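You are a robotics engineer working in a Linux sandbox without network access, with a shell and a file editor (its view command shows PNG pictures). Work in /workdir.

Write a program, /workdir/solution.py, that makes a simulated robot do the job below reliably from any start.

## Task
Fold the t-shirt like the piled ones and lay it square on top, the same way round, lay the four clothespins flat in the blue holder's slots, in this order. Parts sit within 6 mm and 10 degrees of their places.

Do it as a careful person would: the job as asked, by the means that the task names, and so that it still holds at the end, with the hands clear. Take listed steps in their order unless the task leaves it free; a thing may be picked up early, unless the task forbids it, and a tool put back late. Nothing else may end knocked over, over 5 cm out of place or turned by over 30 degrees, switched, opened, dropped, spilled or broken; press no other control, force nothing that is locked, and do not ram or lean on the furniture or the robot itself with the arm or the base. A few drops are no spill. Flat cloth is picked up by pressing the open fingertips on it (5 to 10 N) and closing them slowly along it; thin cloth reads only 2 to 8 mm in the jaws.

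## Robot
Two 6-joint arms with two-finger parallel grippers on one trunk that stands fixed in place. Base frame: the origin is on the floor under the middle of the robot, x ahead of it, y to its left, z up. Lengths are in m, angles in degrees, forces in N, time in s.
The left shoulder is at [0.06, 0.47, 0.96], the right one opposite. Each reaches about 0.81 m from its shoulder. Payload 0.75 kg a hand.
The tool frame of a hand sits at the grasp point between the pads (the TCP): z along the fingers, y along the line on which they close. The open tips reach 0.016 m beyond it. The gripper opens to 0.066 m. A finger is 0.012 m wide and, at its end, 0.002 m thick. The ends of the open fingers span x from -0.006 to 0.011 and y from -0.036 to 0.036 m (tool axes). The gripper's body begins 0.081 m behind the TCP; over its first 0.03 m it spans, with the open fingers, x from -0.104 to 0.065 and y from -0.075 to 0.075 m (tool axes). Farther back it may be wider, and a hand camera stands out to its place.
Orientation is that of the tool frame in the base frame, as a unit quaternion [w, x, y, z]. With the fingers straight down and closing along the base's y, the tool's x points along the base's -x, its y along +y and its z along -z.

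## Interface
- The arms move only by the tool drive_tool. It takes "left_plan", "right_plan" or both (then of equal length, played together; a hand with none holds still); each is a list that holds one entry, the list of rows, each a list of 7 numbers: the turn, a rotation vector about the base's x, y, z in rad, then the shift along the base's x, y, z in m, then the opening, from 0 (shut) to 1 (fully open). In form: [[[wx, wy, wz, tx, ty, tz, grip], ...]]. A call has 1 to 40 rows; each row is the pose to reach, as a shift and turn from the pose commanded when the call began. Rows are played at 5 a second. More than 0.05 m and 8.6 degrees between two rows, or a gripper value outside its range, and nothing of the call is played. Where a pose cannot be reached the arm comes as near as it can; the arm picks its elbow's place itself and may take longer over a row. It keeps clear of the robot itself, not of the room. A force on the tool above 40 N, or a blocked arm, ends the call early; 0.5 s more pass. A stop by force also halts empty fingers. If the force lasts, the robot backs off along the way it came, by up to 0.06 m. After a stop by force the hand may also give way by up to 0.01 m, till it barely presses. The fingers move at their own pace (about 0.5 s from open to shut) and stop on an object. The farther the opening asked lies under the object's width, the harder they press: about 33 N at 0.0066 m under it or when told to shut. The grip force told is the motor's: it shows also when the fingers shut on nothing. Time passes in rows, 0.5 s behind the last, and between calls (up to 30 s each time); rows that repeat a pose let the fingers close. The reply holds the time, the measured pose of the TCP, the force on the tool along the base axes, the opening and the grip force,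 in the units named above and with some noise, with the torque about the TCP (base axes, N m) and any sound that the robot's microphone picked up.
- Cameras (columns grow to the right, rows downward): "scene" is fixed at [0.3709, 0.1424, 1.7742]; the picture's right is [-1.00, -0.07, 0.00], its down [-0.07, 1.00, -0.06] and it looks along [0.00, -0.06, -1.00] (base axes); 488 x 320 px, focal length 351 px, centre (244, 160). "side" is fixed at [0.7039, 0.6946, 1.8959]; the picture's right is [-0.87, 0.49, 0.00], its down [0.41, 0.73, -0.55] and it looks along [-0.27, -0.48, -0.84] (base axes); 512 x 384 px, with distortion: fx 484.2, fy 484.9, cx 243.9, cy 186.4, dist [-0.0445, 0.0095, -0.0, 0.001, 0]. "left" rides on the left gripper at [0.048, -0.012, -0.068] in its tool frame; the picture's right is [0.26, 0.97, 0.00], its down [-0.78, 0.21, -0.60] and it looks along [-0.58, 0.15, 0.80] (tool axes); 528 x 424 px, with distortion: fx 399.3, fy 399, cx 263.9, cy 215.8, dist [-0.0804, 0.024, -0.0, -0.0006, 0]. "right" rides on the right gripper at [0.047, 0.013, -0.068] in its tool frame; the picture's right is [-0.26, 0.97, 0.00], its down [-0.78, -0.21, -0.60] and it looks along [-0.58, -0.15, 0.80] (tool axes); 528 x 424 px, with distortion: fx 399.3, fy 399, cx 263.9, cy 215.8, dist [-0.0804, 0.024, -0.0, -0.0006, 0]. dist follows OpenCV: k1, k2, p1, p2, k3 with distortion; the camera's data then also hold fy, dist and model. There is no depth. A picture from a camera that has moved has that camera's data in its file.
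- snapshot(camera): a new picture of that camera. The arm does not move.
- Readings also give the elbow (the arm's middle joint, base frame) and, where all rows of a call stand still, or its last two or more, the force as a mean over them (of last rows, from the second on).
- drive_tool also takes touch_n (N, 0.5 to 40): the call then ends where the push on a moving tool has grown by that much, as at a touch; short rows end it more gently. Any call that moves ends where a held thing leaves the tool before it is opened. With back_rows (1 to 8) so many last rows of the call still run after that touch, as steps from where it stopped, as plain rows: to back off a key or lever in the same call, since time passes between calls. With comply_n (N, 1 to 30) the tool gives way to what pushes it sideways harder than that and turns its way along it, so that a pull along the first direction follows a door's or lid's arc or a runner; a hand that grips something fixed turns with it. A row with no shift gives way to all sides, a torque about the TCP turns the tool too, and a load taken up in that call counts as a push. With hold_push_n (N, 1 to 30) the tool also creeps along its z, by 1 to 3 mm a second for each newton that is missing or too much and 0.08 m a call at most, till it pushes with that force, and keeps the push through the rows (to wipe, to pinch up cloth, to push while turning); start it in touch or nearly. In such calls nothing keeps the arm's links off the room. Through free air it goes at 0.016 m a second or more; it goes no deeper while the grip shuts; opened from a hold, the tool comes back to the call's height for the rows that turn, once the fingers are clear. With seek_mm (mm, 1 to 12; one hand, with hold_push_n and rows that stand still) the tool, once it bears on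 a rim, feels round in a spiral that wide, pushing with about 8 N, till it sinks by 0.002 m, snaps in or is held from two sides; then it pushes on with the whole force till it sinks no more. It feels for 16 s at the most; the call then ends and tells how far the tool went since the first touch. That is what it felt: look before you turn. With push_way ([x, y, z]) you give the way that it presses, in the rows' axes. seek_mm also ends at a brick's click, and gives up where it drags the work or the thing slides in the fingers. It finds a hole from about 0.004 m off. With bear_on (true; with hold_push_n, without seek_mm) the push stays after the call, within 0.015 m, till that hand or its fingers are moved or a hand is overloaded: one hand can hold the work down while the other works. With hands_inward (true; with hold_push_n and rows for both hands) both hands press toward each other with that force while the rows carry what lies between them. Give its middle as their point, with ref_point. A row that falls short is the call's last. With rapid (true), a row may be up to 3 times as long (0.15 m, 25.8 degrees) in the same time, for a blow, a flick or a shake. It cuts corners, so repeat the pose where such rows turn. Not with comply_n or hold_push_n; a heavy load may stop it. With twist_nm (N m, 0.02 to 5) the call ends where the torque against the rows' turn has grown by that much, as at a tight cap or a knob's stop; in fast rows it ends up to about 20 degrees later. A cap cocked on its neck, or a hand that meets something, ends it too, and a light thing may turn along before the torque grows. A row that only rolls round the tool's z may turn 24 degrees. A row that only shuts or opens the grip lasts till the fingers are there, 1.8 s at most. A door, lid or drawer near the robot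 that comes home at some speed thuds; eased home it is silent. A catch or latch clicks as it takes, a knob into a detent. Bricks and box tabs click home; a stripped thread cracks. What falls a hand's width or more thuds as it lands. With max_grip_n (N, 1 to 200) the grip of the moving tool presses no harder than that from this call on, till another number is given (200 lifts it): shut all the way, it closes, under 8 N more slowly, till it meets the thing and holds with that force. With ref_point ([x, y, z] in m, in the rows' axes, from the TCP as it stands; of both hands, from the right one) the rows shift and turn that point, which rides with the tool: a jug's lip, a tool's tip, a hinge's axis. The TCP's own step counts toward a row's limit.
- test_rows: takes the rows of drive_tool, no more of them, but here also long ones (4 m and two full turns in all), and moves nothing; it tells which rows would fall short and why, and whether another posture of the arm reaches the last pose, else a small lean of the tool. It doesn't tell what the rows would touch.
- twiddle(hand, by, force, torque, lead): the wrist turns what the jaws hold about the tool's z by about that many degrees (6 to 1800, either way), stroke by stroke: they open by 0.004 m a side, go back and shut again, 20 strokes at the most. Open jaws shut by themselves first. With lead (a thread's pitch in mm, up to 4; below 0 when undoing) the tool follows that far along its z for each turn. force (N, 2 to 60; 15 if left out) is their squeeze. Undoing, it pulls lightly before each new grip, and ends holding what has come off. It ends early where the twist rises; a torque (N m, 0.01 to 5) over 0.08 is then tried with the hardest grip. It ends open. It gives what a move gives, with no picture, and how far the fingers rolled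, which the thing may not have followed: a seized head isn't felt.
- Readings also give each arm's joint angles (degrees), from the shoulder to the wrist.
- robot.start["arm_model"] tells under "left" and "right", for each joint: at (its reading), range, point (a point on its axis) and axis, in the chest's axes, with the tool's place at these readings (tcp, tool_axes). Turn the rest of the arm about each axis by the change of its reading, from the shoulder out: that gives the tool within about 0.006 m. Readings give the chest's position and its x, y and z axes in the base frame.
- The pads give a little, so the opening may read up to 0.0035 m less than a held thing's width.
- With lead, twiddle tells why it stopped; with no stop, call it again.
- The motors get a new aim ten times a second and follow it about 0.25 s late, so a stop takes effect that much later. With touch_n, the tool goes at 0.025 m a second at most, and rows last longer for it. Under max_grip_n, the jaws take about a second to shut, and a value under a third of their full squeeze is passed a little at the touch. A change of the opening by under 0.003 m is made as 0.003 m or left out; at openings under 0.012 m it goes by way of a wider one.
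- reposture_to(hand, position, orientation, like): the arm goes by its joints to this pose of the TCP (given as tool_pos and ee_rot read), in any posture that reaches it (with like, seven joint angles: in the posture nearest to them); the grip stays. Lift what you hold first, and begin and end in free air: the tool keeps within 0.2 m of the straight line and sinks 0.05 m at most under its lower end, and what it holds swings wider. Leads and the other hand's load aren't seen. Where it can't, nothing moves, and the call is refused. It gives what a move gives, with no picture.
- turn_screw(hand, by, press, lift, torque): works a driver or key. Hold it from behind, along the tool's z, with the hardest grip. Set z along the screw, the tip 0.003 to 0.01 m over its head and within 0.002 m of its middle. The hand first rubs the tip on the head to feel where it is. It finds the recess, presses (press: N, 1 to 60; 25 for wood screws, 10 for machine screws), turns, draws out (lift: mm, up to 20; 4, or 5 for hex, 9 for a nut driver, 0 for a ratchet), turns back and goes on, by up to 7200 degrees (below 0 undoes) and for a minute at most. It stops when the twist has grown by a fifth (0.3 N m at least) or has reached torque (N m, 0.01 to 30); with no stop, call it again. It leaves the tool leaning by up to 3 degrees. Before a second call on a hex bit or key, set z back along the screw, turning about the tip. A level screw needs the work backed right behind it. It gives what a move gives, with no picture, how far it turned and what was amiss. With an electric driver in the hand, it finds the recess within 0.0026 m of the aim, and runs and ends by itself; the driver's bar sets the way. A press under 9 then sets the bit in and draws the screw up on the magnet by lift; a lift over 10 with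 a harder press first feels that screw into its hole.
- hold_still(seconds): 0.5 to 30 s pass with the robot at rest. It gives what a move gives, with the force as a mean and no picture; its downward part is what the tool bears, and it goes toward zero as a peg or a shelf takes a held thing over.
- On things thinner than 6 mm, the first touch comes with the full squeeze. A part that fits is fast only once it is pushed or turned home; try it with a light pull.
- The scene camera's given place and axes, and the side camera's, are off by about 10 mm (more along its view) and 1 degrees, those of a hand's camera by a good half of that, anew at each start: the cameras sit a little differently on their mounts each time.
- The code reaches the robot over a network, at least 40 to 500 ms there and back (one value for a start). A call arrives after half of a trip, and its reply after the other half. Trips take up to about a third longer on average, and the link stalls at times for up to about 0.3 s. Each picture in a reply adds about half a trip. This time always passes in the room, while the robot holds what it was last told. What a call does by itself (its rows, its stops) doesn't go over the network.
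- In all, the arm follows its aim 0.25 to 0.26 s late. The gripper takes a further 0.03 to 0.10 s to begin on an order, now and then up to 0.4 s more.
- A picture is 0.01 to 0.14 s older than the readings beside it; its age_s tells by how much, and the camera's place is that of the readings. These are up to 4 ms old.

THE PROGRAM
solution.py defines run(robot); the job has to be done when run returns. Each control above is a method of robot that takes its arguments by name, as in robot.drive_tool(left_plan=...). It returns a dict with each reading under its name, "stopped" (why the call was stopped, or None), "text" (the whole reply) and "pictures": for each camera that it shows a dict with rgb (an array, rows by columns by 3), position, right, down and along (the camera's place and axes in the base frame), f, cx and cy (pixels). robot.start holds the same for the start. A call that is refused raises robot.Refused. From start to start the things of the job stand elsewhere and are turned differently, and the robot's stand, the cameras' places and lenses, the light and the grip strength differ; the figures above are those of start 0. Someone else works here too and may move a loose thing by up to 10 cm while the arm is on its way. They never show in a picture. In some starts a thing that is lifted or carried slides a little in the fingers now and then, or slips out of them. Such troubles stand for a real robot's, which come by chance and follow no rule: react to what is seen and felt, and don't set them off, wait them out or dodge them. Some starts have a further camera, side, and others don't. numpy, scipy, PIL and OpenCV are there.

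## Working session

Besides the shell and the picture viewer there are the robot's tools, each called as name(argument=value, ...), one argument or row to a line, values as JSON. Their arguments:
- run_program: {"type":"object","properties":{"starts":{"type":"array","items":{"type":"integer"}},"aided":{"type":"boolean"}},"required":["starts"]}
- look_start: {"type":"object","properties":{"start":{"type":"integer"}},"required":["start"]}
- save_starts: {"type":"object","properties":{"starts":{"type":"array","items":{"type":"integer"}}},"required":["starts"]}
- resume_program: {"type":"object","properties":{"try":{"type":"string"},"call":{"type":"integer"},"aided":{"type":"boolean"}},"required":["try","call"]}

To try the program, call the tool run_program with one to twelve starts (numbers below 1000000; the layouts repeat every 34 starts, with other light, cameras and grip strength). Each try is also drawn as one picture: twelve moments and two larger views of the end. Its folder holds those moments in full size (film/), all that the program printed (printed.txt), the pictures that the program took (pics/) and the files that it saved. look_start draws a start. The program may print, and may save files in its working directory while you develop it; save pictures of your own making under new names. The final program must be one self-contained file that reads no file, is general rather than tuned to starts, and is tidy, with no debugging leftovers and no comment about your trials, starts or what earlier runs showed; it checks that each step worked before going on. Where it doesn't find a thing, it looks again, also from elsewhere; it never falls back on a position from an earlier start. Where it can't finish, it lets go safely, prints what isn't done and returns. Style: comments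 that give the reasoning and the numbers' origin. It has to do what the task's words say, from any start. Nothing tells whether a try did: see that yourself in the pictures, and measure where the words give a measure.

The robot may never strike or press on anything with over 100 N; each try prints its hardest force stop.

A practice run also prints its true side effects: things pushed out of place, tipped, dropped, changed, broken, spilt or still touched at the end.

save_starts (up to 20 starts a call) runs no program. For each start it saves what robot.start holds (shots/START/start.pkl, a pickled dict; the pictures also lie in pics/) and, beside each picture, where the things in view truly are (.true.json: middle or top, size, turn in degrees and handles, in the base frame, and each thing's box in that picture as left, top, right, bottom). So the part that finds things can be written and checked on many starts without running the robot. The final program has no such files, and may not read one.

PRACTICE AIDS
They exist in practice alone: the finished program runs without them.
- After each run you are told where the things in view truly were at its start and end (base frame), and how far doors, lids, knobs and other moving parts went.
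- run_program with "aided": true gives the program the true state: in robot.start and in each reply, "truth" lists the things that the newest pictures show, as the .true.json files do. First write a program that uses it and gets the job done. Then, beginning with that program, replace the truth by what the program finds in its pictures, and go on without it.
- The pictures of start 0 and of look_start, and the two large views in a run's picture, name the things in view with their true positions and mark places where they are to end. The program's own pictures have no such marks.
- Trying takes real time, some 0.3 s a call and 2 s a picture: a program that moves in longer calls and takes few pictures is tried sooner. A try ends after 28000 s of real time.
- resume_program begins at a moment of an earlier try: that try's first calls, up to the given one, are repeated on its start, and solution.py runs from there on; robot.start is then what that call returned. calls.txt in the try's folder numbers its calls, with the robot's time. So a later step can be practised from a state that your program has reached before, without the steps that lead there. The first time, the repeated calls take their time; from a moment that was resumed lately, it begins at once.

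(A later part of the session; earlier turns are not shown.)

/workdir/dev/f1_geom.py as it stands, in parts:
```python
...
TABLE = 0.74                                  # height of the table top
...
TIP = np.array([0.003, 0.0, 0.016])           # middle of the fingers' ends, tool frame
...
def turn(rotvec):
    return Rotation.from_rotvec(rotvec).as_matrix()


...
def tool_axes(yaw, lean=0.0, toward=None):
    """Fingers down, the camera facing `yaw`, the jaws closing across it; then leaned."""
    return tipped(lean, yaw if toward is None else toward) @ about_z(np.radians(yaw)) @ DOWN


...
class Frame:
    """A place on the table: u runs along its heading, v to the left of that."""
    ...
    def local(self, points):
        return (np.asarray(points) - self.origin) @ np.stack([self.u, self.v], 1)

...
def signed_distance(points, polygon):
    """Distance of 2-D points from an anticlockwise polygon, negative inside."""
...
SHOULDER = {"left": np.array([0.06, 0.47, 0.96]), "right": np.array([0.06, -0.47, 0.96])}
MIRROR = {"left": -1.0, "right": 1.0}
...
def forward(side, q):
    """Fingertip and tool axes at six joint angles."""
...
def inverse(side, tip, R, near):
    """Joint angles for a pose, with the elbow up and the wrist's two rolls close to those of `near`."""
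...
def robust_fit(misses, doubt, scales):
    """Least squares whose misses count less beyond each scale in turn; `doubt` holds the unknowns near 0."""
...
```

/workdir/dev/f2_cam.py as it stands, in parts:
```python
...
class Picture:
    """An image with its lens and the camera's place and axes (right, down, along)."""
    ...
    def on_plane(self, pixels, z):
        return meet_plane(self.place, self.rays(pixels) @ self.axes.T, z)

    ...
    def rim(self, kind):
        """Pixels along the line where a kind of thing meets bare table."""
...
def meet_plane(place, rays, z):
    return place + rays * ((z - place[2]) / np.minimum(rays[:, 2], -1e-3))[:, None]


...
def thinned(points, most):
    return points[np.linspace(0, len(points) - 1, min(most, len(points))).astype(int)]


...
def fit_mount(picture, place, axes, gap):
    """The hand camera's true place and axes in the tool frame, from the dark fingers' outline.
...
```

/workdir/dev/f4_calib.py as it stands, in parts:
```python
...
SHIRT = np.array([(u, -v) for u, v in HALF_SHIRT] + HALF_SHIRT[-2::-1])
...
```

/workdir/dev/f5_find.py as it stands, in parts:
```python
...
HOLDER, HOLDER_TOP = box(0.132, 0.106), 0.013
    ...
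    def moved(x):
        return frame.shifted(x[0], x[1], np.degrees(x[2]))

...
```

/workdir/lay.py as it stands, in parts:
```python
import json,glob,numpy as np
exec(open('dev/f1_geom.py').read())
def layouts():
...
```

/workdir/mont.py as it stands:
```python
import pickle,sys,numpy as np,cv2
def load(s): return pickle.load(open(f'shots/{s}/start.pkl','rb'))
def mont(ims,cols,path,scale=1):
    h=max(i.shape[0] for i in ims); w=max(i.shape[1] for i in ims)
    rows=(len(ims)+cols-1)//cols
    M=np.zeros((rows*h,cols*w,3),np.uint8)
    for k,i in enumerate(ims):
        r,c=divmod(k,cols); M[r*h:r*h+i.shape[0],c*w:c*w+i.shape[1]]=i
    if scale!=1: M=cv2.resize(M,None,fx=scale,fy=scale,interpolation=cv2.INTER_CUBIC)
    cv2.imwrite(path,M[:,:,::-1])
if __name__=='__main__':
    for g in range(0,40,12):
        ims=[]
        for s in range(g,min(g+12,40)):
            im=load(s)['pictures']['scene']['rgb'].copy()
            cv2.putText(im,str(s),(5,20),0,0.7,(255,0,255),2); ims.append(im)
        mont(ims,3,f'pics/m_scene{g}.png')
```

run_program(
  starts=[0,8,24,33],
)

```text
start 0: the program ran to its end; ended at 115 s after 113 calls; force stops 0; side effects: none; picture: runs/020_start0/film.png
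truly, at the start (base frame, m): orange t-shirt middle [0.581, 0.391, 0.742], its own corners (two of the hem, then the upper outer ends) [[0.353, 0.22, 0.742], [0.346, 0.553, 0.742], [0.691, 0.646, 0.743], [0.701, 0.141, 0.743]], the middle of its top edge [0.784, 0.395, 0.742], 100% lying open; blue holder middle [0.405, -0.156, 0.746], turned -85.0 degrees; clothespin middle [0.363, -0.016, 0.748], turned 87.0 degrees; clothespin middle [0.309, -0.093, 0.748], turned 89.0 degrees; clothespin middle [0.469, -0.035, 0.748], turned 138.0 degrees; clothespin middle [0.467, 0.111, 0.748], turned -178.0 degrees; folded orange t-shirt middle [0.677, -0.062, 0.771], turned -59.0 degrees; folded orange t-shirt middle [0.682, -0.057, 0.75], turned -61.0 degrees
truly, at the end (base frame, m): orange t-shirt middle [0.581, 0.391, 0.742], its own corners (two of the hem, then the upper outer ends) [[0.353, 0.22, 0.742], [0.346, 0.553, 0.742], [0.691, 0.646, 0.743], [0.701, 0.141, 0.743]], the middle of its top edge [0.784, 0.395, 0.742], 100% lying open; blue holder middle [0.405, -0.156, 0.746], turned -85.0 degrees; clothespin middle [0.363, -0.016, 0.748], turned 87.0 degrees; clothespin middle [0.309, -0.093, 0.748], turned 89.0 degrees; clothespin middle [0.469, -0.035, 0.748], turned 138.0 degrees; clothespin middle [0.467, 0.111, 0.748], turned -178.0 degrees; folded orange t-shirt middle [0.677, -0.062, 0.771], turned -59.0 degrees; folded orange t-shirt middle [0.682, -0.057, 0.75], turned -61.0 degrees

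start 8: the program ran to its end; ended at 143 s after 113 calls; force stops 0; side effects: none; picture: runs/020_start8/film.png
truly, at the start (base frame, m): orange t-shirt middle [0.529, 0.226, 0.742], its own corners (two of the hem, then the upper outer ends) [[0.289, 0.071, 0.742], [0.306, 0.404, 0.742], [0.656, 0.472, 0.743], [0.631, -0.032, 0.743]], the middle of its top edge [0.732, 0.216, 0.742], 100% lying open; blue holder middle [0.374, -0.328, 0.746], turned 3.0 degrees; clothespin middle [0.285, -0.097, 0.748], turned -122.0 degrees; clothespin middle [0.346, -0.082, 0.748], turned -99.0 degrees; clothespin middle [0.37, -0.189, 0.748], turned 106.0 degrees; clothespin middle [0.428, -0.154, 0.748], turned -96.0 degrees; folded orange t-shirt middle [0.666, -0.239, 0.771], turned -80.0 degrees; folded orange t-shirt middle [0.677, -0.228, 0.75], turned -83.0 degrees
truly, at the end (base frame, m): orange t-shirt middle [0.528, 0.225, 0.742], its own corners (two of the hem, then the upper outer ends) [[0.29, 0.069, 0.742], [0.304, 0.401, 0.742], [0.655, 0.471, 0.743], [0.631, -0.032, 0.742]], the middle of its top edge [0.731, 0.215, 0.742], 100% lying open; blue holder middle [0.374, -0.328, 0.746], turned 3.0 degrees; clothespin middle [0.285, -0.097, 0.748], turned -122.0 degrees; clothespin middle [0.346, -0.082, 0.748], turned -99.0 degrees; clothespin middle [0.37, -0.189, 0.748], turned 106.0 degrees; clothespin middle [0.428, -0.154, 0.748], turned -96.0 degrees; mustard pot middle [0.347, 0.579, 0.757], turned 90.0 degrees; pepper pot middle [0.307, 0.634, 0.768], turned 90.0 degrees; salt pot middle [0.382, 0.634, 0.768], turned 90.0 degrees; egg spoon middle [0.344, 0.686, 0.748], turned -88.0 degrees; egg spoon middle [0.344,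 0.734, 0.748], turned -92.0 degrees; folded orange t-shirt middle [0.666, -0.239, 0.771], turned -80.0 degrees

start 24: the program ran to its end; ended at 122 s after 113 calls; force stops 0; side effects: none; picture: runs/020_start24/film.png
truly, at the start (base frame, m): orange t-shirt middle [0.503, 0.28, 0.742], its own corners (two of the hem, then the upper outer ends) [[0.286, 0.094, 0.742], [0.258, 0.426, 0.742], [0.596, 0.541, 0.743], [0.639, 0.038, 0.743]], the middle of its top edge [0.705, 0.297, 0.742], 100% lying open; blue holder middle [0.308, -0.233, 0.746], turned 22.0 degrees; clothespin middle [0.234, -0.026, 0.748], turned 75.0 degrees; clothespin middle [0.293, -0.071, 0.748], turned -89.0 degrees; clothespin middle [0.37, -0.014, 0.748], turned 102.0 degrees; clothespin middle [0.503, -0.037, 0.748], turned 16.0 degrees; folded orange t-shirt middle [0.527, -0.201, 0.771], turned -86.0 degrees; folded orange t-shirt middle [0.54, -0.195, 0.75], turned -88.0 degrees
truly, at the end (base frame, m): orange t-shirt middle [0.503, 0.28, 0.742], its own corners (two of the hem, then the upper outer ends) [[0.286, 0.094, 0.742], [0.258, 0.426, 0.742], [0.596, 0.541, 0.743], [0.639, 0.038, 0.743]], the middle of its top edge [0.705, 0.297, 0.742], 100% lying open; blue holder middle [0.308, -0.233, 0.746], turned 22.0 degrees; clothespin middle [0.234, -0.026, 0.748], turned 75.0 degrees; clothespin middle [0.293, -0.071, 0.748], turned -89.0 degrees; clothespin middle [0.37, -0.014, 0.748], turned 102.0 degrees; clothespin middle [0.503, -0.037, 0.748], turned 16.0 degrees; mustard pot middle [0.297, 0.629, 0.757], turned 90.0 degrees; folded orange t-shirt middle [0.527, -0.201, 0.771], turned -86.0 degrees; folded orange t-shirt middle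 [0.54, -0.195, 0.75], turned -88.0 degrees

start 33: the program ran to its end; ended at 122 s after 113 calls; force stops 0; side effects: none; picture: runs/020_start33/film.png
truly, at the start (base frame, m): orange t-shirt middle [0.438, 0.225, 0.742], its own corners (two of the hem, then the upper outer ends) [[0.209, 0.056, 0.742], [0.204, 0.389, 0.742], [0.55, 0.479, 0.743], [0.556, -0.023, 0.743]], the middle of its top edge [0.641, 0.228, 0.742], 100% lying open; blue holder middle [0.286, -0.255, 0.746], turned -79.0 degrees; clothespin middle [0.251, -0.063, 0.748], turned 94.0 degrees; clothespin middle [0.302, -0.114, 0.748], turned -94.0 degrees; clothespin middle [0.354, -0.117, 0.748], turned 87.0 degrees; clothespin middle [0.411, -0.098, 0.748], turned -64.0 degrees; folded orange t-shirt middle [0.604, -0.144, 0.771], turned -105.0 degrees; folded orange t-shirt middle [0.614, -0.143, 0.75], turned -107.0 degrees
truly, at the end (base frame, m): orange t-shirt middle [0.435, 0.221, 0.742], its own corners (two of the hem, then the upper outer ends) [[0.208, 0.047, 0.742], [0.198, 0.38, 0.742], [0.542, 0.476, 0.742], [0.556, -0.024, 0.743]], the middle of its top edge [0.637, 0.227, 0.742], 100% lying open; blue holder middle [0.286, -0.255, 0.746], turned -79.0 degrees; clothespin middle [0.251, -0.063, 0.748], turned 94.0 degrees; clothespin middle [0.302, -0.114, 0.748], turned -94.0 degrees; clothespin middle [0.354, -0.117, 0.748], turned 87.0 degrees; clothespin middle [0.411, -0.098, 0.748], turned -64.0 degrees; mustard pot middle [0.297, 0.629, 0.757], turned 90.0 degrees; salt pot middle [0.332, 0.684, 0.768], turned 90.0 degrees; pepper pot middle [0.257, 0.684, 0.768], turned 90.0 degrees; folded orange t-shirt middle [0.604, -0.144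, 0.771], turned -105.0 degrees; folded orange t-shirt middle [0.614, -0.143, 0.75], turned -107.0 degrees; egg spoon middle [0.294, 0.736, 0.748], turned -88.0 degrees; egg spoon middle [0.294, 0.784, 0.748], turned -92.0 degrees
```

```bash
cd /workdir; tail -n 32 runs/020_start0/log.txt | cut -c1-260 | grep -v "^left"; cat > t.py <<'E'
import pickle,numpy as np,cv2
from mont import mont
ims=[]
for s in [0,8,24,33]:
    D=pickle.load(open(f'runs/020_start{s}/D.pkl','rb'))
    c=np.degrees([d['c'] for d in D]); q=np.degrees([d['q'] for d in D]); e=c-q
    for k in range(6):
        im=np.full((200,200,3),255,np.uint8); cv2.line(im,(100,0),(100,200),(200,200,200)); 
        for y in (-1,0,1): cv2.line(im,(0,100-y*50),(200,100-y*50),(200,200,200))
        pose=-1
        for i in range(len(D)):
            pose+=D[i]['tag']=='long'
            dq=q[i,k]-q[i-1,k]; col=[(255,0,0),(0,160,0),(0,0,255)][pose]
            p=(int(100+np.clip(dq,-1.9,1.9)*50),int(100-np.clip(e[i,k],-1.95,1.95)*50))
            if D[i]['tag']=='long': cv2.drawMarker(im,p,col,cv2.MARKER_SQUARE,8)
            elif D[i]['tag']=='wait': cv2.drawMarker(im,p,col,cv2.MARKER_TILTED_CROSS,5)
            else: cv2.circle(im,p,2,col,-1)
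        cv2.putText(im,f'{s} J{k}',(3,14),0,0.5,(0,0,0),1); ims.append(im)
mont(ims,6,'pics/a.png')
E
python3 t.py
```

```text
right_torque: [0.04, -0.04, 0.07]
right_finger_gap: 0.066
right_grasp_force: 0.0
right_joint angles: [59.4, 38.3, 0.0, 71.1, 2.9, 70.2, -30.0]
right_elbow: [0.1779, -0.2699, 1.158]
right joints allow a turn about the tool's z of: [200.0, -140.0]
chest position: [0.0001, 0.0, 0.9599]
chest axes: [[1.0, 0.0, 0.0], [0.0, 1.0, 0.0], [0.0, 0.0, 1.0]]
   SHORT right 0.021 [0.3  0.1  0.77]  ['rightan: row 4 (row 4: joint 2 at its end (1 is at the shoulder); short by 0.005 m and 0.0 degrees)']
clock: 113.0
right_tool_pos: [0.296, 0.087, 0.7948]
right_ee_rot: [0.008, -0.707, 0.708, 0.002]
right_contact_force: [-6.1, -16.1, 3.5]
right_mean force: [-4.87, -11.62, 3.36]
right_torque: [0.08, -0.03, 0.03]
right_finger_gap: 0.066
right_grasp_force: 0.0
right_joint angles: [67.1, 69.6, 0.0, 23.1, -0.2, 86.4, -22.8]
right_elbow: [0.178, -0.192, 1.0089]
right joints allow a turn about the tool's z of: [190.0, -150.0]
chest position: [0.0001, 0.0, 0.9599]
chest axes: [[1.0, 0.0, 0.0], [0.0, 1.0, 0.0], [0.0, 0.0, 1.0]]
   SHORT right 0.02 [ 0.3  -0.02  0.88]  []
```

View /workdir/pics/a.png

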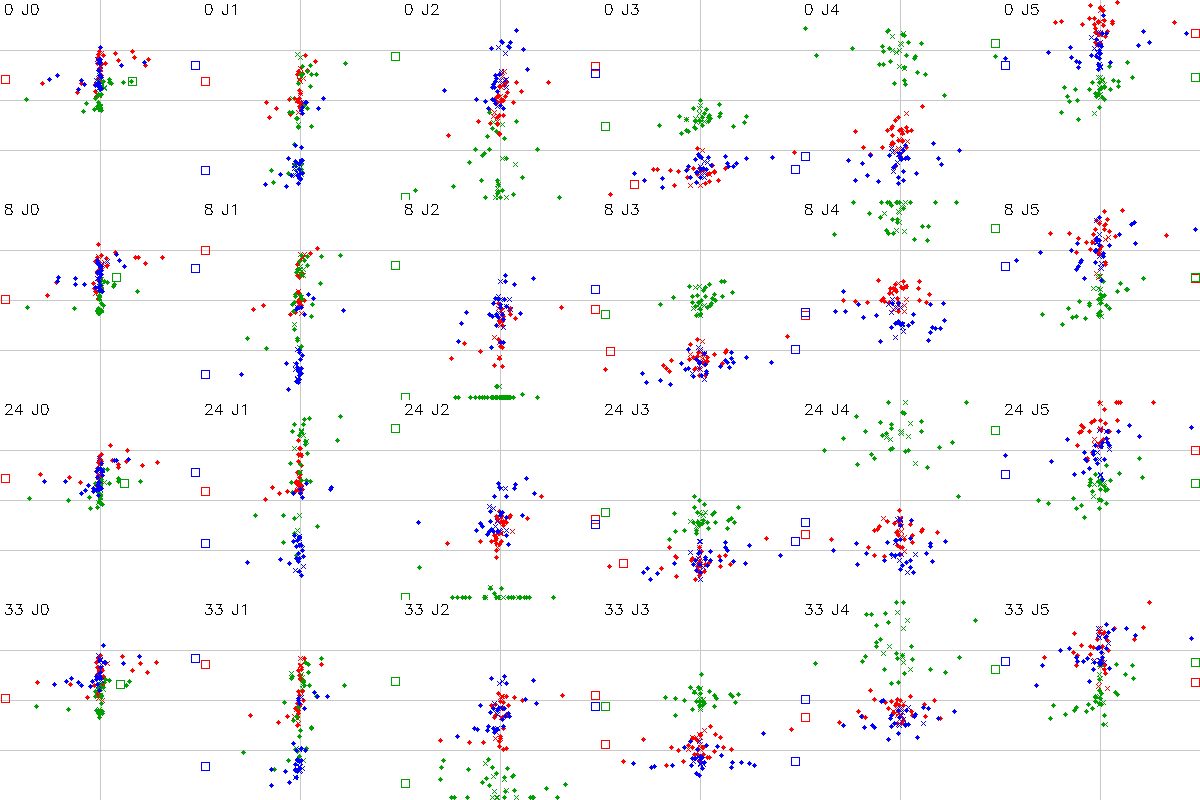

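```bash
cd /workdir; cat > t.py <<'E'
import pickle,numpy as np,cv2
from mont import mont
exec(open('dev/f1_geom.py').read())
np.set_printoptions(suppress=True,linewidth=170,precision=2)
ims=[]
for s in [0,8,24,33]:
    D=pickle.load(open(f'runs/020_start{s}/D.pkl','rb'))
    q=np.array([d['q'] for d in D]); dq=np.diff(q,axis=0,prepend=q[:1]); moved=abs(dq)>np.radians(0.2)
    def cmd(x):
        out=[]
        for d in D:
            t,R=forward('right',d['c']); R1=R@turn(x[3:6]); out.append(inverse('right',t-R@TIP+x[:3]+R1@TIP,R1,d['q']))
        return np.array(out)
    def miss(x): return np.degrees((cmd(x)-q-np.sign(dq)*x[6:12]-np.r_[0,x[12:14],0,0,0])[moved])
    x=robust_fit(miss,[.02]*3+[.05]*3+[.02]*8,(1,.3)); e=np.degrees(cmd(x)-q)
    print(s,'shift',x[:3]*1000,'rot',np.degrees(x[3:6]),'db',np.degrees(x[6:12]),'sag',np.degrees(x[12:]),'res',np.array([np.std((e-np.degrees(np.sign(dq)*x[6:12]))[moved[:,k],k]) for k in range(6)]))
    for k in range(6):
        im=np.full((200,200,3),255,np.uint8); cv2.line(im,(100,0),(100,200),(200,200,200)); 
        for y in (-1,0,1): cv2.line(im,(0,100-y*50),(200,100-y*50),(200,200,200))
        pose=-1
        for i in range(len(D)):
            pose+=D[i]['tag']=='long'; col=[(255,0,0),(0,160,0),(0,0,255)][pose]
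            p=(int(100+np.clip(np.degrees(dq[i,k]),-1.9,1.9)*50),int(100-np.clip(e[i,k],-.98,.98)*100))
            if D[i]['tag']=='long': cv2.drawMarker(im,p,col,cv2.MARKER_SQUARE,8)
            elif D[i]['tag']=='wait': cv2.drawMarker(im,p,col,cv2.MARKER_TILTED_CROSS,5)
            else: cv2.circle(im,p,2,col,-1)
        cv2.putText(im,f'{s} J{k}',(3,14),0,0.5,(0,0,0),1); ims.append(im)
mont(ims,6,'pics/a.png')
d=pickle.load(open('shots/0/start.pkl','rb')); print(d['right_tool_pos'],d['right_ee_rot'],d['right_joint angles'])
E
python3 t.py
```

```text
0 shift [1.48 0.91 8.62] rot [-1.05 -0.76  0.05] db [ 0.22  0.58  0.26  0.09 -0.02  0.15] sag [-1.12 -0.5 ] res [0.09 0.45 0.46 0.14 0.27 0.19]
8 shift [1.14 0.56 6.58] rot [-0.86 -1.02 -0.04] db [ 0.23  0.68  0.34  0.12 -0.07  0.27] sag [-1.36 -0.48] res [0.1  0.49 0.5  0.17 0.31 0.17]
24 shift [ 0.29 -0.46  8.46] rot [-0.96 -0.65 -0.09] db [ 0.19  0.65  0.18  0.1  -0.01  0.33] sag [-1.09 -0.69] res [0.11 0.56 0.51 0.18 0.34 0.22]
33 shift [1.77 0.47 7.2 ] rot [-0.69 -0.98 -0.08] db [ 0.22  0.71  0.09  0.05 -0.03  0.31] sag [-1.3  -0.75] res [0.09 0.45 0.43 0.17 0.29 0.21]
[0.3244, -0.1383, 0.9888] [-0.006, -0.002, 1.0, -0.009] [51.5, 14.4, 0.0, 84.7, 0.0, 82.1, 51.2]
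```

View /workdir/pics/a.png

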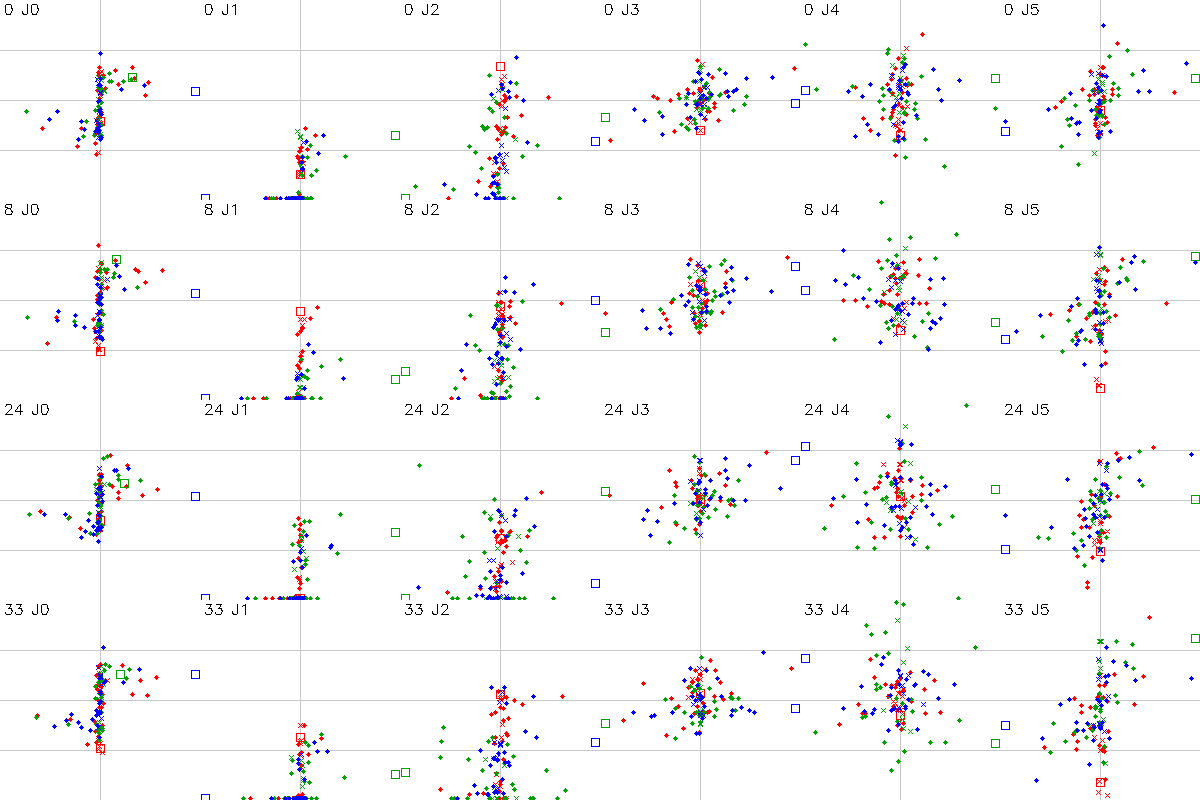

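```bash
cd /workdir; cat > t.py <<'E'
import pickle,numpy as np
exec(open('dev/f1_geom.py').read())
np.set_printoptions(suppress=True,linewidth=170,precision=2)
D=pickle.load(open(f'runs/020_start8/D.pkl','rb'))
for d in D[:26]: print(d['tag'],np.degrees(d['c']-D[0]['c']),np.degrees(d['q']-D[0]['q']),(d['tip'][0]*1000).round(1),d['F'])
E
python3 t.py | sed 's/  */ /g'
```

```text
long [0. 0. 0. 0. 0. 0.] [0. 0. 0. 0. 0. 0.] [ 348. -247.9 835.6] [-0.4 1. 1.5]
wait [0. 0. 0. 0. 0. 0.] [-0.02 0.09 0.04 0. -0.12 -0.02] [ 348.1 -248. 834.9] [0.8 0.4 2.5]
wait [0. 0. 0. 0. 0. 0.] [-0.03 0.09 0.08 0. -0.17 -0.03] [ 348. -248.1 834.7] [-0.5 0.6 1.4]
wait [0. 0. 0. 0. 0. 0.] [-0.06 0.14 0.05 0.05 -0.08 -0.09] [ 347.8 -248.3 834.5] [-0.1 -0.2 1.6]
step [ 0.01 0.27 -0.21 0.27 -0.11 -0.05] [-0.13 0.35 0.1 0.33 -0.4 -0.56] [ 347.9 -247.7 833. ] [0.9 2.2 0.7]
wait [ 0.01 0.27 -0.21 0.27 -0.11 -0.05] [-0.19 0.36 0.1 0.44 -0.56 -0.58] [ 348.4 -247.5 832.9] [-1.2 0.5 1.2]
step [ 0.4 0.16 -0.15 -0.3 0.19 -0. ] [-0.19 0.37 0.16 -0.13 -0.49 -0.58] [ 348.9 -249.2 832.6] [ 1.4 -0.3 0.2]
step [ 0.06 0.74 -0.55 -0.39 -0.54 -0.19] [-0.16 0.71 0.21 -0.27 -0.85 -0.47] [ 349.2 -249.2 830.2] [-1. -0.1 1.2]
step [-1.13 -0.21 0.45 -1.27 -0.6 1.73] [-1.2 0.79 0.42 -0.94 -0.87 0.87] [ 353. -257. 828.8] [ 4. 2.7 -0.5]
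step [-0.85 -0.08 0.48 -1.4 -0.8 2.01] [-1.22 0.79 0.46 -0.94 -0.9 0.95] [ 353. -257.2 828.7] [1.6 1.5 0. ]
step [-0.83 -0.54 0.63 -1.07 -0.67 2.29] [-1.2 0.7 0.64 -0.98 -1.11 1.11] [ 352.7 -257.4 828.5] [ 3.1 1.7 -0.8]
wait [-0.83 -0.54 0.63 -1.07 -0.67 2.29] [-1.22 0.73 0.6 -0.94 -0.98 1.11] [ 352.5 -257.5 828.5] [ 2.9 3.2 -1.8]
step [-1.75 -0.48 0.55 -1.95 -0.39 2.29] [-2.08 0.67 0.65 -1.55 -0.95 1.21] [ 356.4 -263.6 828.7] [ 4. 3.5 -0.5]
step [-1.38 -1.44 1.9 -1.91 -0.34 2.29] [-2.1 -0.26 1.87 -1.56 -0.88 1.2 ] [ 350.9 -267.7 829.6] [ 4.4 1.7 -0.7]
step [-1.59 -1.25 2.01 -1.74 -0.53 2.29] [-2.15 -0.27 2.19 -1.52 -1.08 1.13] [ 349.8 -268.7 828.4] [ 3.6 2.6 -1.7]
step [-1.96 -1.75 2.29 -1.3 -0.07 2.26] [-2.27 -0.46 2.16 -1.07 -0.49 1.33] [ 348.1 -269.1 829.7] [ 3.2 3. -0.9]
step [-2.29 -2.29 2.29 -0.86 0.6 1.82] [-2.31 -1.18 2.38 -1.11 -0.1 1.32] [ 347.2 -270.2 833.3] [ 2.5 3. -0.6]
wait [-2.29 -2.29 2.29 -0.86 0.6 1.82] [-2.39 -1.17 2.36 -1.07 0.02 1.32] [ 347.1 -270.7 833.3] [ 4. 2.4 -1.6]
step [-2.29 -1.73 2.29 0.99 -0.8 1.75] [-2.51 -1.22 2.43 0.68 -1.11 1.43] [ 347.8 -264.9 833.4] [2. 2.4 0.5]
step [-2.06 -1.78 2.29 0.71 -0.7 2. ] [-2.56 -1.24 2.48 0.82 -1.18 1.28] [ 347.7 -264.8 833.3] [0.8 1.1 0.9]
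step [-1.66 -1.32 2.29 0.4 -0.38 1.66] [-2.54 -1.19 2.52 0.74 -0.65 0.85] [ 345.8 -266.3 832.8] [-1.5 -1.1 1.5]
step [-1. -2.19 2.29 -0.27 -0.62 1.29] [-1.83 -1.17 2.52 0.01 -0.97 0.58] [ 345.5 -263.8 832.7] [ 3.5 2.3 -1.2]
step [-0.23 -2.29 1.88 -2.25 -1.58 0.97] [-1.06 -1.18 2.54 -1.89 -1.87 0.39] [ 348.6 -262.6 832.7] [ 0.6 -0.4 -1.9]
wait [-0.23 -2.29 1.88 -2.25 -1.58 0.97] [-1.09 -1.16 2.43 -1.89 -1.78 0.25] [ 349. -262.5 833. ] [-0.9 -0.8 -2. ]
step [-0.47 -2.21 1.81 -2.11 -1.48 0.93] [-1.08 -1.19 2.4 -1.93 -1.84 0.29] [ 349.5 -262.3 833.2] [-0.4 0.2 -0.7]
step [-0.03 -2.05 2.18 -2.29 -1.43 0.57] [-1.12 -1.21 2.42 -1.83 -1.97 -0.33] [ 349.8 -262. 833.3] [ 1.6 1.2 -0.9]
```

```bash
cd /workdir; cat > t.py <<'E'
import pickle,sys,glob,os
for f in sorted(glob.glob('dev/f[1-5]*.py')): exec(open(f).read())
np.set_printoptions(suppress=True,linewidth=170,precision=1)
import lay
Ls=lay.layouts()
def load(s,side):
    ps=[]
    for f in sorted(glob.glob(f'runs/019_start{s}/[CSP]*.pkl')+glob.glob(f'runs/019_start{s}/K0_0.pkl')):
        D=pickle.load(open(f,'rb')); p=Picture(D['pic']); vars(p).update({k:v for k,v in D['extra'].items() if k in('side','joints','gap','given_mount')}); p.tag=os.path.basename(f)[:-4]
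        if p.side==side: ps.append(p)
    return ps
for s in [0,4,8,18,24,33]:
  for side in ('right','left'):
    ps=load(s,side); l=Ls[s%34]; S=l['S']; H=Frame(*l['holder'][0]['centre'][:2],l['holder'][0]['yaw'])
    mount=max((fit_mount(p,*p.given_mount,p.gap) for p in ps if p.tag[0]=='C'),key=lambda m:m[2])[:2]
    data=[]
    for p in ps:
        for kind,F,poly,hs in (('cloth',S,SHIRT,[0.003]),('holder',H,HOLDER,[0.001,0.013])):
            r=p.rim(kind)
            if len(r)<30: continue
            r=r[abs(signed_distance(F.local(p.on_plane(r,TABLE+hs[-1])),poly))<0.03]
            if len(r)>30: data.append((p,p.rays(thinned(r,60)),F,poly,hs))
    def pose(q,x):
        t0,_=forward(side,q); t,R=forward(side,q+x[:6]); t=t0+(t-t0)*(1+x[9])+x[10:13]+R@x[13:16]; return t,R,t0
    def misses(x):
        out=[]
        for p,rays,F,poly,hs in data:
            t,R,_=pose(p.joints,x); Rm=R@turn(x[6:9]); place=t+Rm@(mount[0]-TIP); ax=Rm@mount[1]
            pts=[meet_plane(place,rays@ax.T,TABLE+h) for h in hs]
            out.append(np.min([signed_distance(F.local(q),poly) for q in pts],0)/np.linalg.norm(pts[0]-place,axis=1))
        return np.concatenate(out)
    base=list(np.radians([1,1,1,3,3,3,.5,.5,.5])); res=[]
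    for name,extra in (('A',[1e-6]*7),('lam',[1]+[1e-6]*6),('base',[1e-6]+[.02]*3+[1e-6]*3),('tool',[1e-6]*4+[.02]*3)):
        x=robust_fit(misses,base+extra,(0.03,0.01,0.004)); m=misses(x)
        d=np.array([pose(p.joints,x)[0]-pose(p.joints,x)[2] for p in ps])*1000
        res.append(f"{name} {np.mean(np.minimum(abs(m),0.01))*1000:.2f}"+(f" l={1+x[9]:.2f}" if name=='lam' else f" {x[10:13]*1000}" if name=='base' else f" {x[13:16]*1000}" if name=='tool' else '')+f" tip{np.linalg.norm(d,axis=1).mean():.0f}")
    print(s,side[0],len(data),' | '.join(res),np.degrees(x[:9]))
E
python3 t.py | sed 's/  */ /g'
```

```text
0 r 11 A 2.93 tip6 | lam 2.91 l=1.15 tip7 | base 2.41 [ 5.2 0.5 -1.1] tip6 | tool 2.82 [-0.2 -1.1 -1.5] tip7 [-0.3 0.4 -1. -0.2 2.3 -1.2 -0.5 0. -0. ]
0 l 6 A 4.84 tip9 | lam 5.61 l=-0.01 tip0 | base 2.01 [-17.4 4.5 2.4] tip7 | tool 3.53 [ -1.9 -6.9 -19.3] tip20 [-0.7 -1.3 2.9 2.7 -5.6 2.1 -0.9 2.1 -0.1]
4 r 13 A 4.27 tip14 | lam 4.23 l=1.18 tip15 | base 2.54 [13.6 3.7 0.2] tip10 | tool 3.71 [ 0. -7.2 -6. ] tip17 [ 0.4 0.7 -0.7 -3.2 3. 2.5 -1.1 -0.2 0.1]
4 l 6 A 1.99 tip2 | lam 1.99 l=1.02 tip2 | base 1.96 [ 0.8 -0.4 1.6] tip3 | tool 1.95 [-0.4 -0.4 0.3] tip2 [-0.4 -0.7 1. 1.1 -1.2 1. -0.1 -0. -0. ]
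8 r 14 A 4.02 tip8 | lam 3.82 l=0.52 tip7 | base 2.42 [-10.7 -0.2 3.9] tip10 | tool 3.25 [4.2 1.5 0.9] tip9 [-0.2 -0.7 0.2 2. -0.7 -0.5 -0.5 -0.3 -0. ]
8 l 6 A 2.78 tip4 | lam 2.77 l=1.10 tip4 | base 2.11 [6.3 0.3 2. ] tip4 | tool 2.56 [-1.1 0.1 2.8] tip4 [-1.1 -0.7 0.6 2.2 0.1 -1.4 -0.1 -0.5 0. ]
18 r 16 A 3.48 tip8 | lam 3.46 l=0.86 tip8 | base 2.48 [-9.5 -0.9 4.5] tip10 | tool 3.21 [2.6 1.2 1.3] tip9 [ 0.1 -0.5 0.2 1.3 -1.4 1.7 0.1 -0.4 0. ]
18 l 6 A 2.37 tip3 | lam 2.28 l=0.83 tip3 | base 2.08 [ 0.3 -2.2 3. ] tip4 | tool 2.25 [ 0.7 0.8 -0.3] tip3 [ 0.9 -0.2 0.2 -2.2 -0.7 0.4 0.1 -0.5 -0. ]
24 r 17 A 3.26 tip8 | lam 2.97 l=0.71 tip7 | base 2.19 [-8.1 -2.2 3.2] tip7 | tool 2.81 [3.6 3.4 2. ] tip9 [ 1.5 -0.2 0.4 -2.7 -2.3 4. 0.2 -0.9 0.1]
24 l 6 A 3.46 tip5 | lam 3.45 l=1.20 tip5 | base 2.21 [8. 0.2 0.2] tip5 | tool 3.25 [-0.4 1.8 1.2] tip5 [-0.3 -0. -0.1 -0.4 0.8 2.5 0.4 -0.5 -0.1]
33 r 14 A 3.06 tip4 | lam 3.06 l=0.79 tip4 | base 2.68 [-4.3 0.9 6.6] tip4 | tool 3.06 [0.3 0.9 0.3] tip4 [ 0.5 -0.4 0.4 -1.1 -1.3 1. 0.1 0.1 0. ]
33 l 6 A 3.52 tip6 | lam 3.51 l=1.13 tip6 | base 2.20 [9.1 1.1 0.7] tip6 | tool 3.51 [-1. 0.5 -0.5] tip6 [-0.3 0.4 -0.4 -0.9 1. -0.6 -0.2 -0.1 0. ]
```

```bash
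cd /workdir; python3 - <<'E'
t=open('t.py').read()
i=t.index("    base=list(")
t=t[:i]+'''    x=robust_fit(misses,list(np.radians([1,1,1,3,3,3,.5,.5,.5]))+[1e-6]+[.02]*3+[1e-6]*3,(0.03,0.01,0.004))
    q0=np.radians(pickle.load(open(f'shots/{s}/start.pkl','rb'))[side+'_joint angles'])[[0,1,3,4,5,6]]
    d=lambda q:(pose(q,x)[0]-pose(q,x)[2])*1000
    at=lambda p,yaw=0:d(inverse(side,np.array(p),tool_axes(yaw),np.zeros(6)))
    m=MIRROR[side]
    print(s,side[0],np.degrees(x[:6]),'base',x[10:13]*1000,'start',d(q0),'ahead',at([.45,-.47*m,.8]),'mid',at([.42,-.15*m,.78]),'zero',d(np.zeros(6)))
'''
open('t.py','w').write(t)
E
python3 t.py | sed 's/  */ /g'
```

```text
0 r [-0.1 -0.4 0.2 0. 1.9 -1.3] base [ 5.2 0.5 -1.1] start [ 0.5 -6.5 1.1] ahead [-2.5 -0.1 1. ] mid [ 0.1 -5. 1.5] zero [ 8.6 0.3 -0.9]
0 l [-0.8 0.3 -0.4 2.9 -4.4 1.2] base [-17.4 4.5 2.4] start [ -9.2 -13.3 3. ] ahead [1.8 2.5 2.6] mid [-4.3 -9.4 2.4] zero [-33.6 5.7 1.6]
4 r [ 0.8 -0.7 1.2 -2.6 3.1 3.1] base [13.6 3.7 0.2] start [ 2.3 -10.2 -0. ] ahead [-4.5 1.2 1.3] mid [ 2.2 -9.1 1.8] zero [25.6 4.2 0.3]
4 l [-0.3 -0.5 0.8 1. -1. 1.1] base [ 0.8 -0.4 1.6] start [-0. -1.9 2.1] ahead [ 0.5 -1.4 2.2] mid [ 0.5 -1.3 2.7] zero [-3.6 -0.2 2.1]
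8 r [-0.9 -0.2 -0.1 1.9 -1.2 -1.1] base [-10.7 -0.2 3.9] start [-8. 3.8 5.7] ahead [-5.1 -1. 5.6] mid [-5.4 2.4 6. ] zero [-18.6 -1.2 4.1]
8 l [-0.7 -0.8 1.1 2.3 0.1 -1.3] base [6.3 0.3 2. ] start [2.4 3.2 3.5] ahead [ 0. -1.3 3.1] mid [1.6 2.9 3.9] zero [5.4 1. 2.8]
18 r [-0.4 0.2 -0.4 1.2 -1.5 1.3] base [-9.5 -0.9 4.5] start [-5.5 5.6 5.2] ahead [-1.2 -0.7 4.9] mid [-3.4 4.3 4.9] zero [-16.4 -1.3 4.3]
18 l [ 0.6 0. 0.5 -2.2 -1.1 0.3] base [ 0.3 -2.2 3. ] start [ 4.5 -1.4 0.4] ahead [1. 0. 1.1] mid [ 2.4 -1.3 0.8] zero [ 0.6 -2.9 3. ]
24 r [ 1. 0.6 -0.3 -2.7 -2.8 3.8] base [-8.1 -2.2 3.2] start [1. 6.4 0.3] ahead [ 3. -2.1 0.6] mid [-0.5 5.5 -0.1] zero [-13.1 -0.6 2.5]
24 l [ 0.1 -1.2 1.6 -0.1 0.3 2.7] base [8. 0.2 0.2] start [1.5 5.5 1.4] ahead [-1.2 -0.4 2.2] mid [1.7 4.8 3.3] zero [ 6.3 -0. 1.3]
33 r [ 0.2 0.1 0.6 -1.3 -1.9 0.8] base [-4.3 0.9 6.6] start [1.2 1.1 2.7] ahead [-1.9 -1.2 3.5] mid [-0.8 1.1 3. ] zero [-4.3 1.2 6.5]
33 l [ 0.4 -0.6 1. -0.5 0.9 -0.3] base [9.1 1.1 0.7] start [4.5 6.8 0.8] ahead [ 0.4 -0.1 1.3] mid [2.1 5.1 1.8] zero [12.3 0.7 1.2]
```

```bash
cd /workdir; python3 - <<'E'
t=open('t.py').read()
i=t.index("    q0=np.radians(")
t=t[:i].replace("for s in [0,4","X=[]\nfor s in [0,4")+'''    X.append((side,x))
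def d(side,x,r,z,y=0,lean=0):
    q=inverse(side,SHOULDER[side]*[1,1,0]+[r,y*MIRROR[side],z],tool_axes(0,lean),np.zeros(6)); return forward(side,q+x[:6])[0]-forward(side,q)[0]+x[10:13]
for y in (0,0.05,0.1):
  for z in (0.7,0.8,0.9,1.0,1.1): print(y,z,[np.sqrt(np.mean([d(s,x,r,z,y)**2 for s,x in X],0))*1000 for r in (0.25,0.35,0.45)])
'''
open('t.py','w').write(t)
E
python3 t.py | sed 's/  */ /g; s/array//g'
```

```text
0 0.7 [([2.5, 2.5, 3.3]), ([2.3, 2. , 3.3]), ([2.2, 1.7, 3.3])]
0 0.8 [([2.7, 1.4, 2.7]), ([2.5, 1.3, 2.8]), ([2.3, 1.3, 3. ])]
0 0.9 [([2.7, 2.6, 2.8]), ([2.6, 1.8, 2.7]), ([2.5, 1.4, 2.8])]
0 1.0 [([2.8, 3.3, 3. ]), ([2.8, 2.4, 2.7]), ([2.7, 1.7, 2.8])]
0 1.1 [([3. , 3.3, 3. ]), ([3. , 2.4, 2.7]), ([3.1, 1.5, 2.8])]
0.05 0.7 [([2.3, 1.7, 3.3]), ([2.2, 1.3, 3.3]), ([2.1, 1. , 3.3])]
0.05 0.8 [([2.5, 1.5, 2.7]), ([2.4, 0.9, 2.8]), ([2.2, 0.7, 3. ])]
0.05 0.9 [([2.7, 3. , 2.8]), ([2.6, 1.9, 2.7]), ([2.4, 1.2, 2.8])]
0.05 1.0 [([2.9, 3.7, 3. ]), ([2.8, 2.5, 2.7]), ([2.7, 1.5, 2.8])]
0.05 1.1 [([3.2, 3.6, 3. ]), ([3.1, 2.4, 2.7]), ([3.1, 1.1, 2.8])]
0.1 0.7 [([2. , 2.6, 3.3]), ([2. , 1.6, 3.3]), ([1.9, 1.1, 3.3])]
0.1 0.8 [([2.2, 3. , 2.8]), ([2.2, 1.9, 2.8]), ([2.1, 1.2, 3. ])]
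0.1 0.9 [([2.7, 4. , 2.8]), ([2.5, 2.6, 2.7]), ([2.4, 1.7, 2.9])]
0.1 1.0 [([3.2, 4.5, 2.9]), ([2.8, 3.1, 2.7]), ([2.7, 1.9, 2.8])]
0.1 1.1 [([3.6, 4.4, 2.9]), ([3.2, 3. , 2.7]), ([3.1, 1.5, 2.9])]
```

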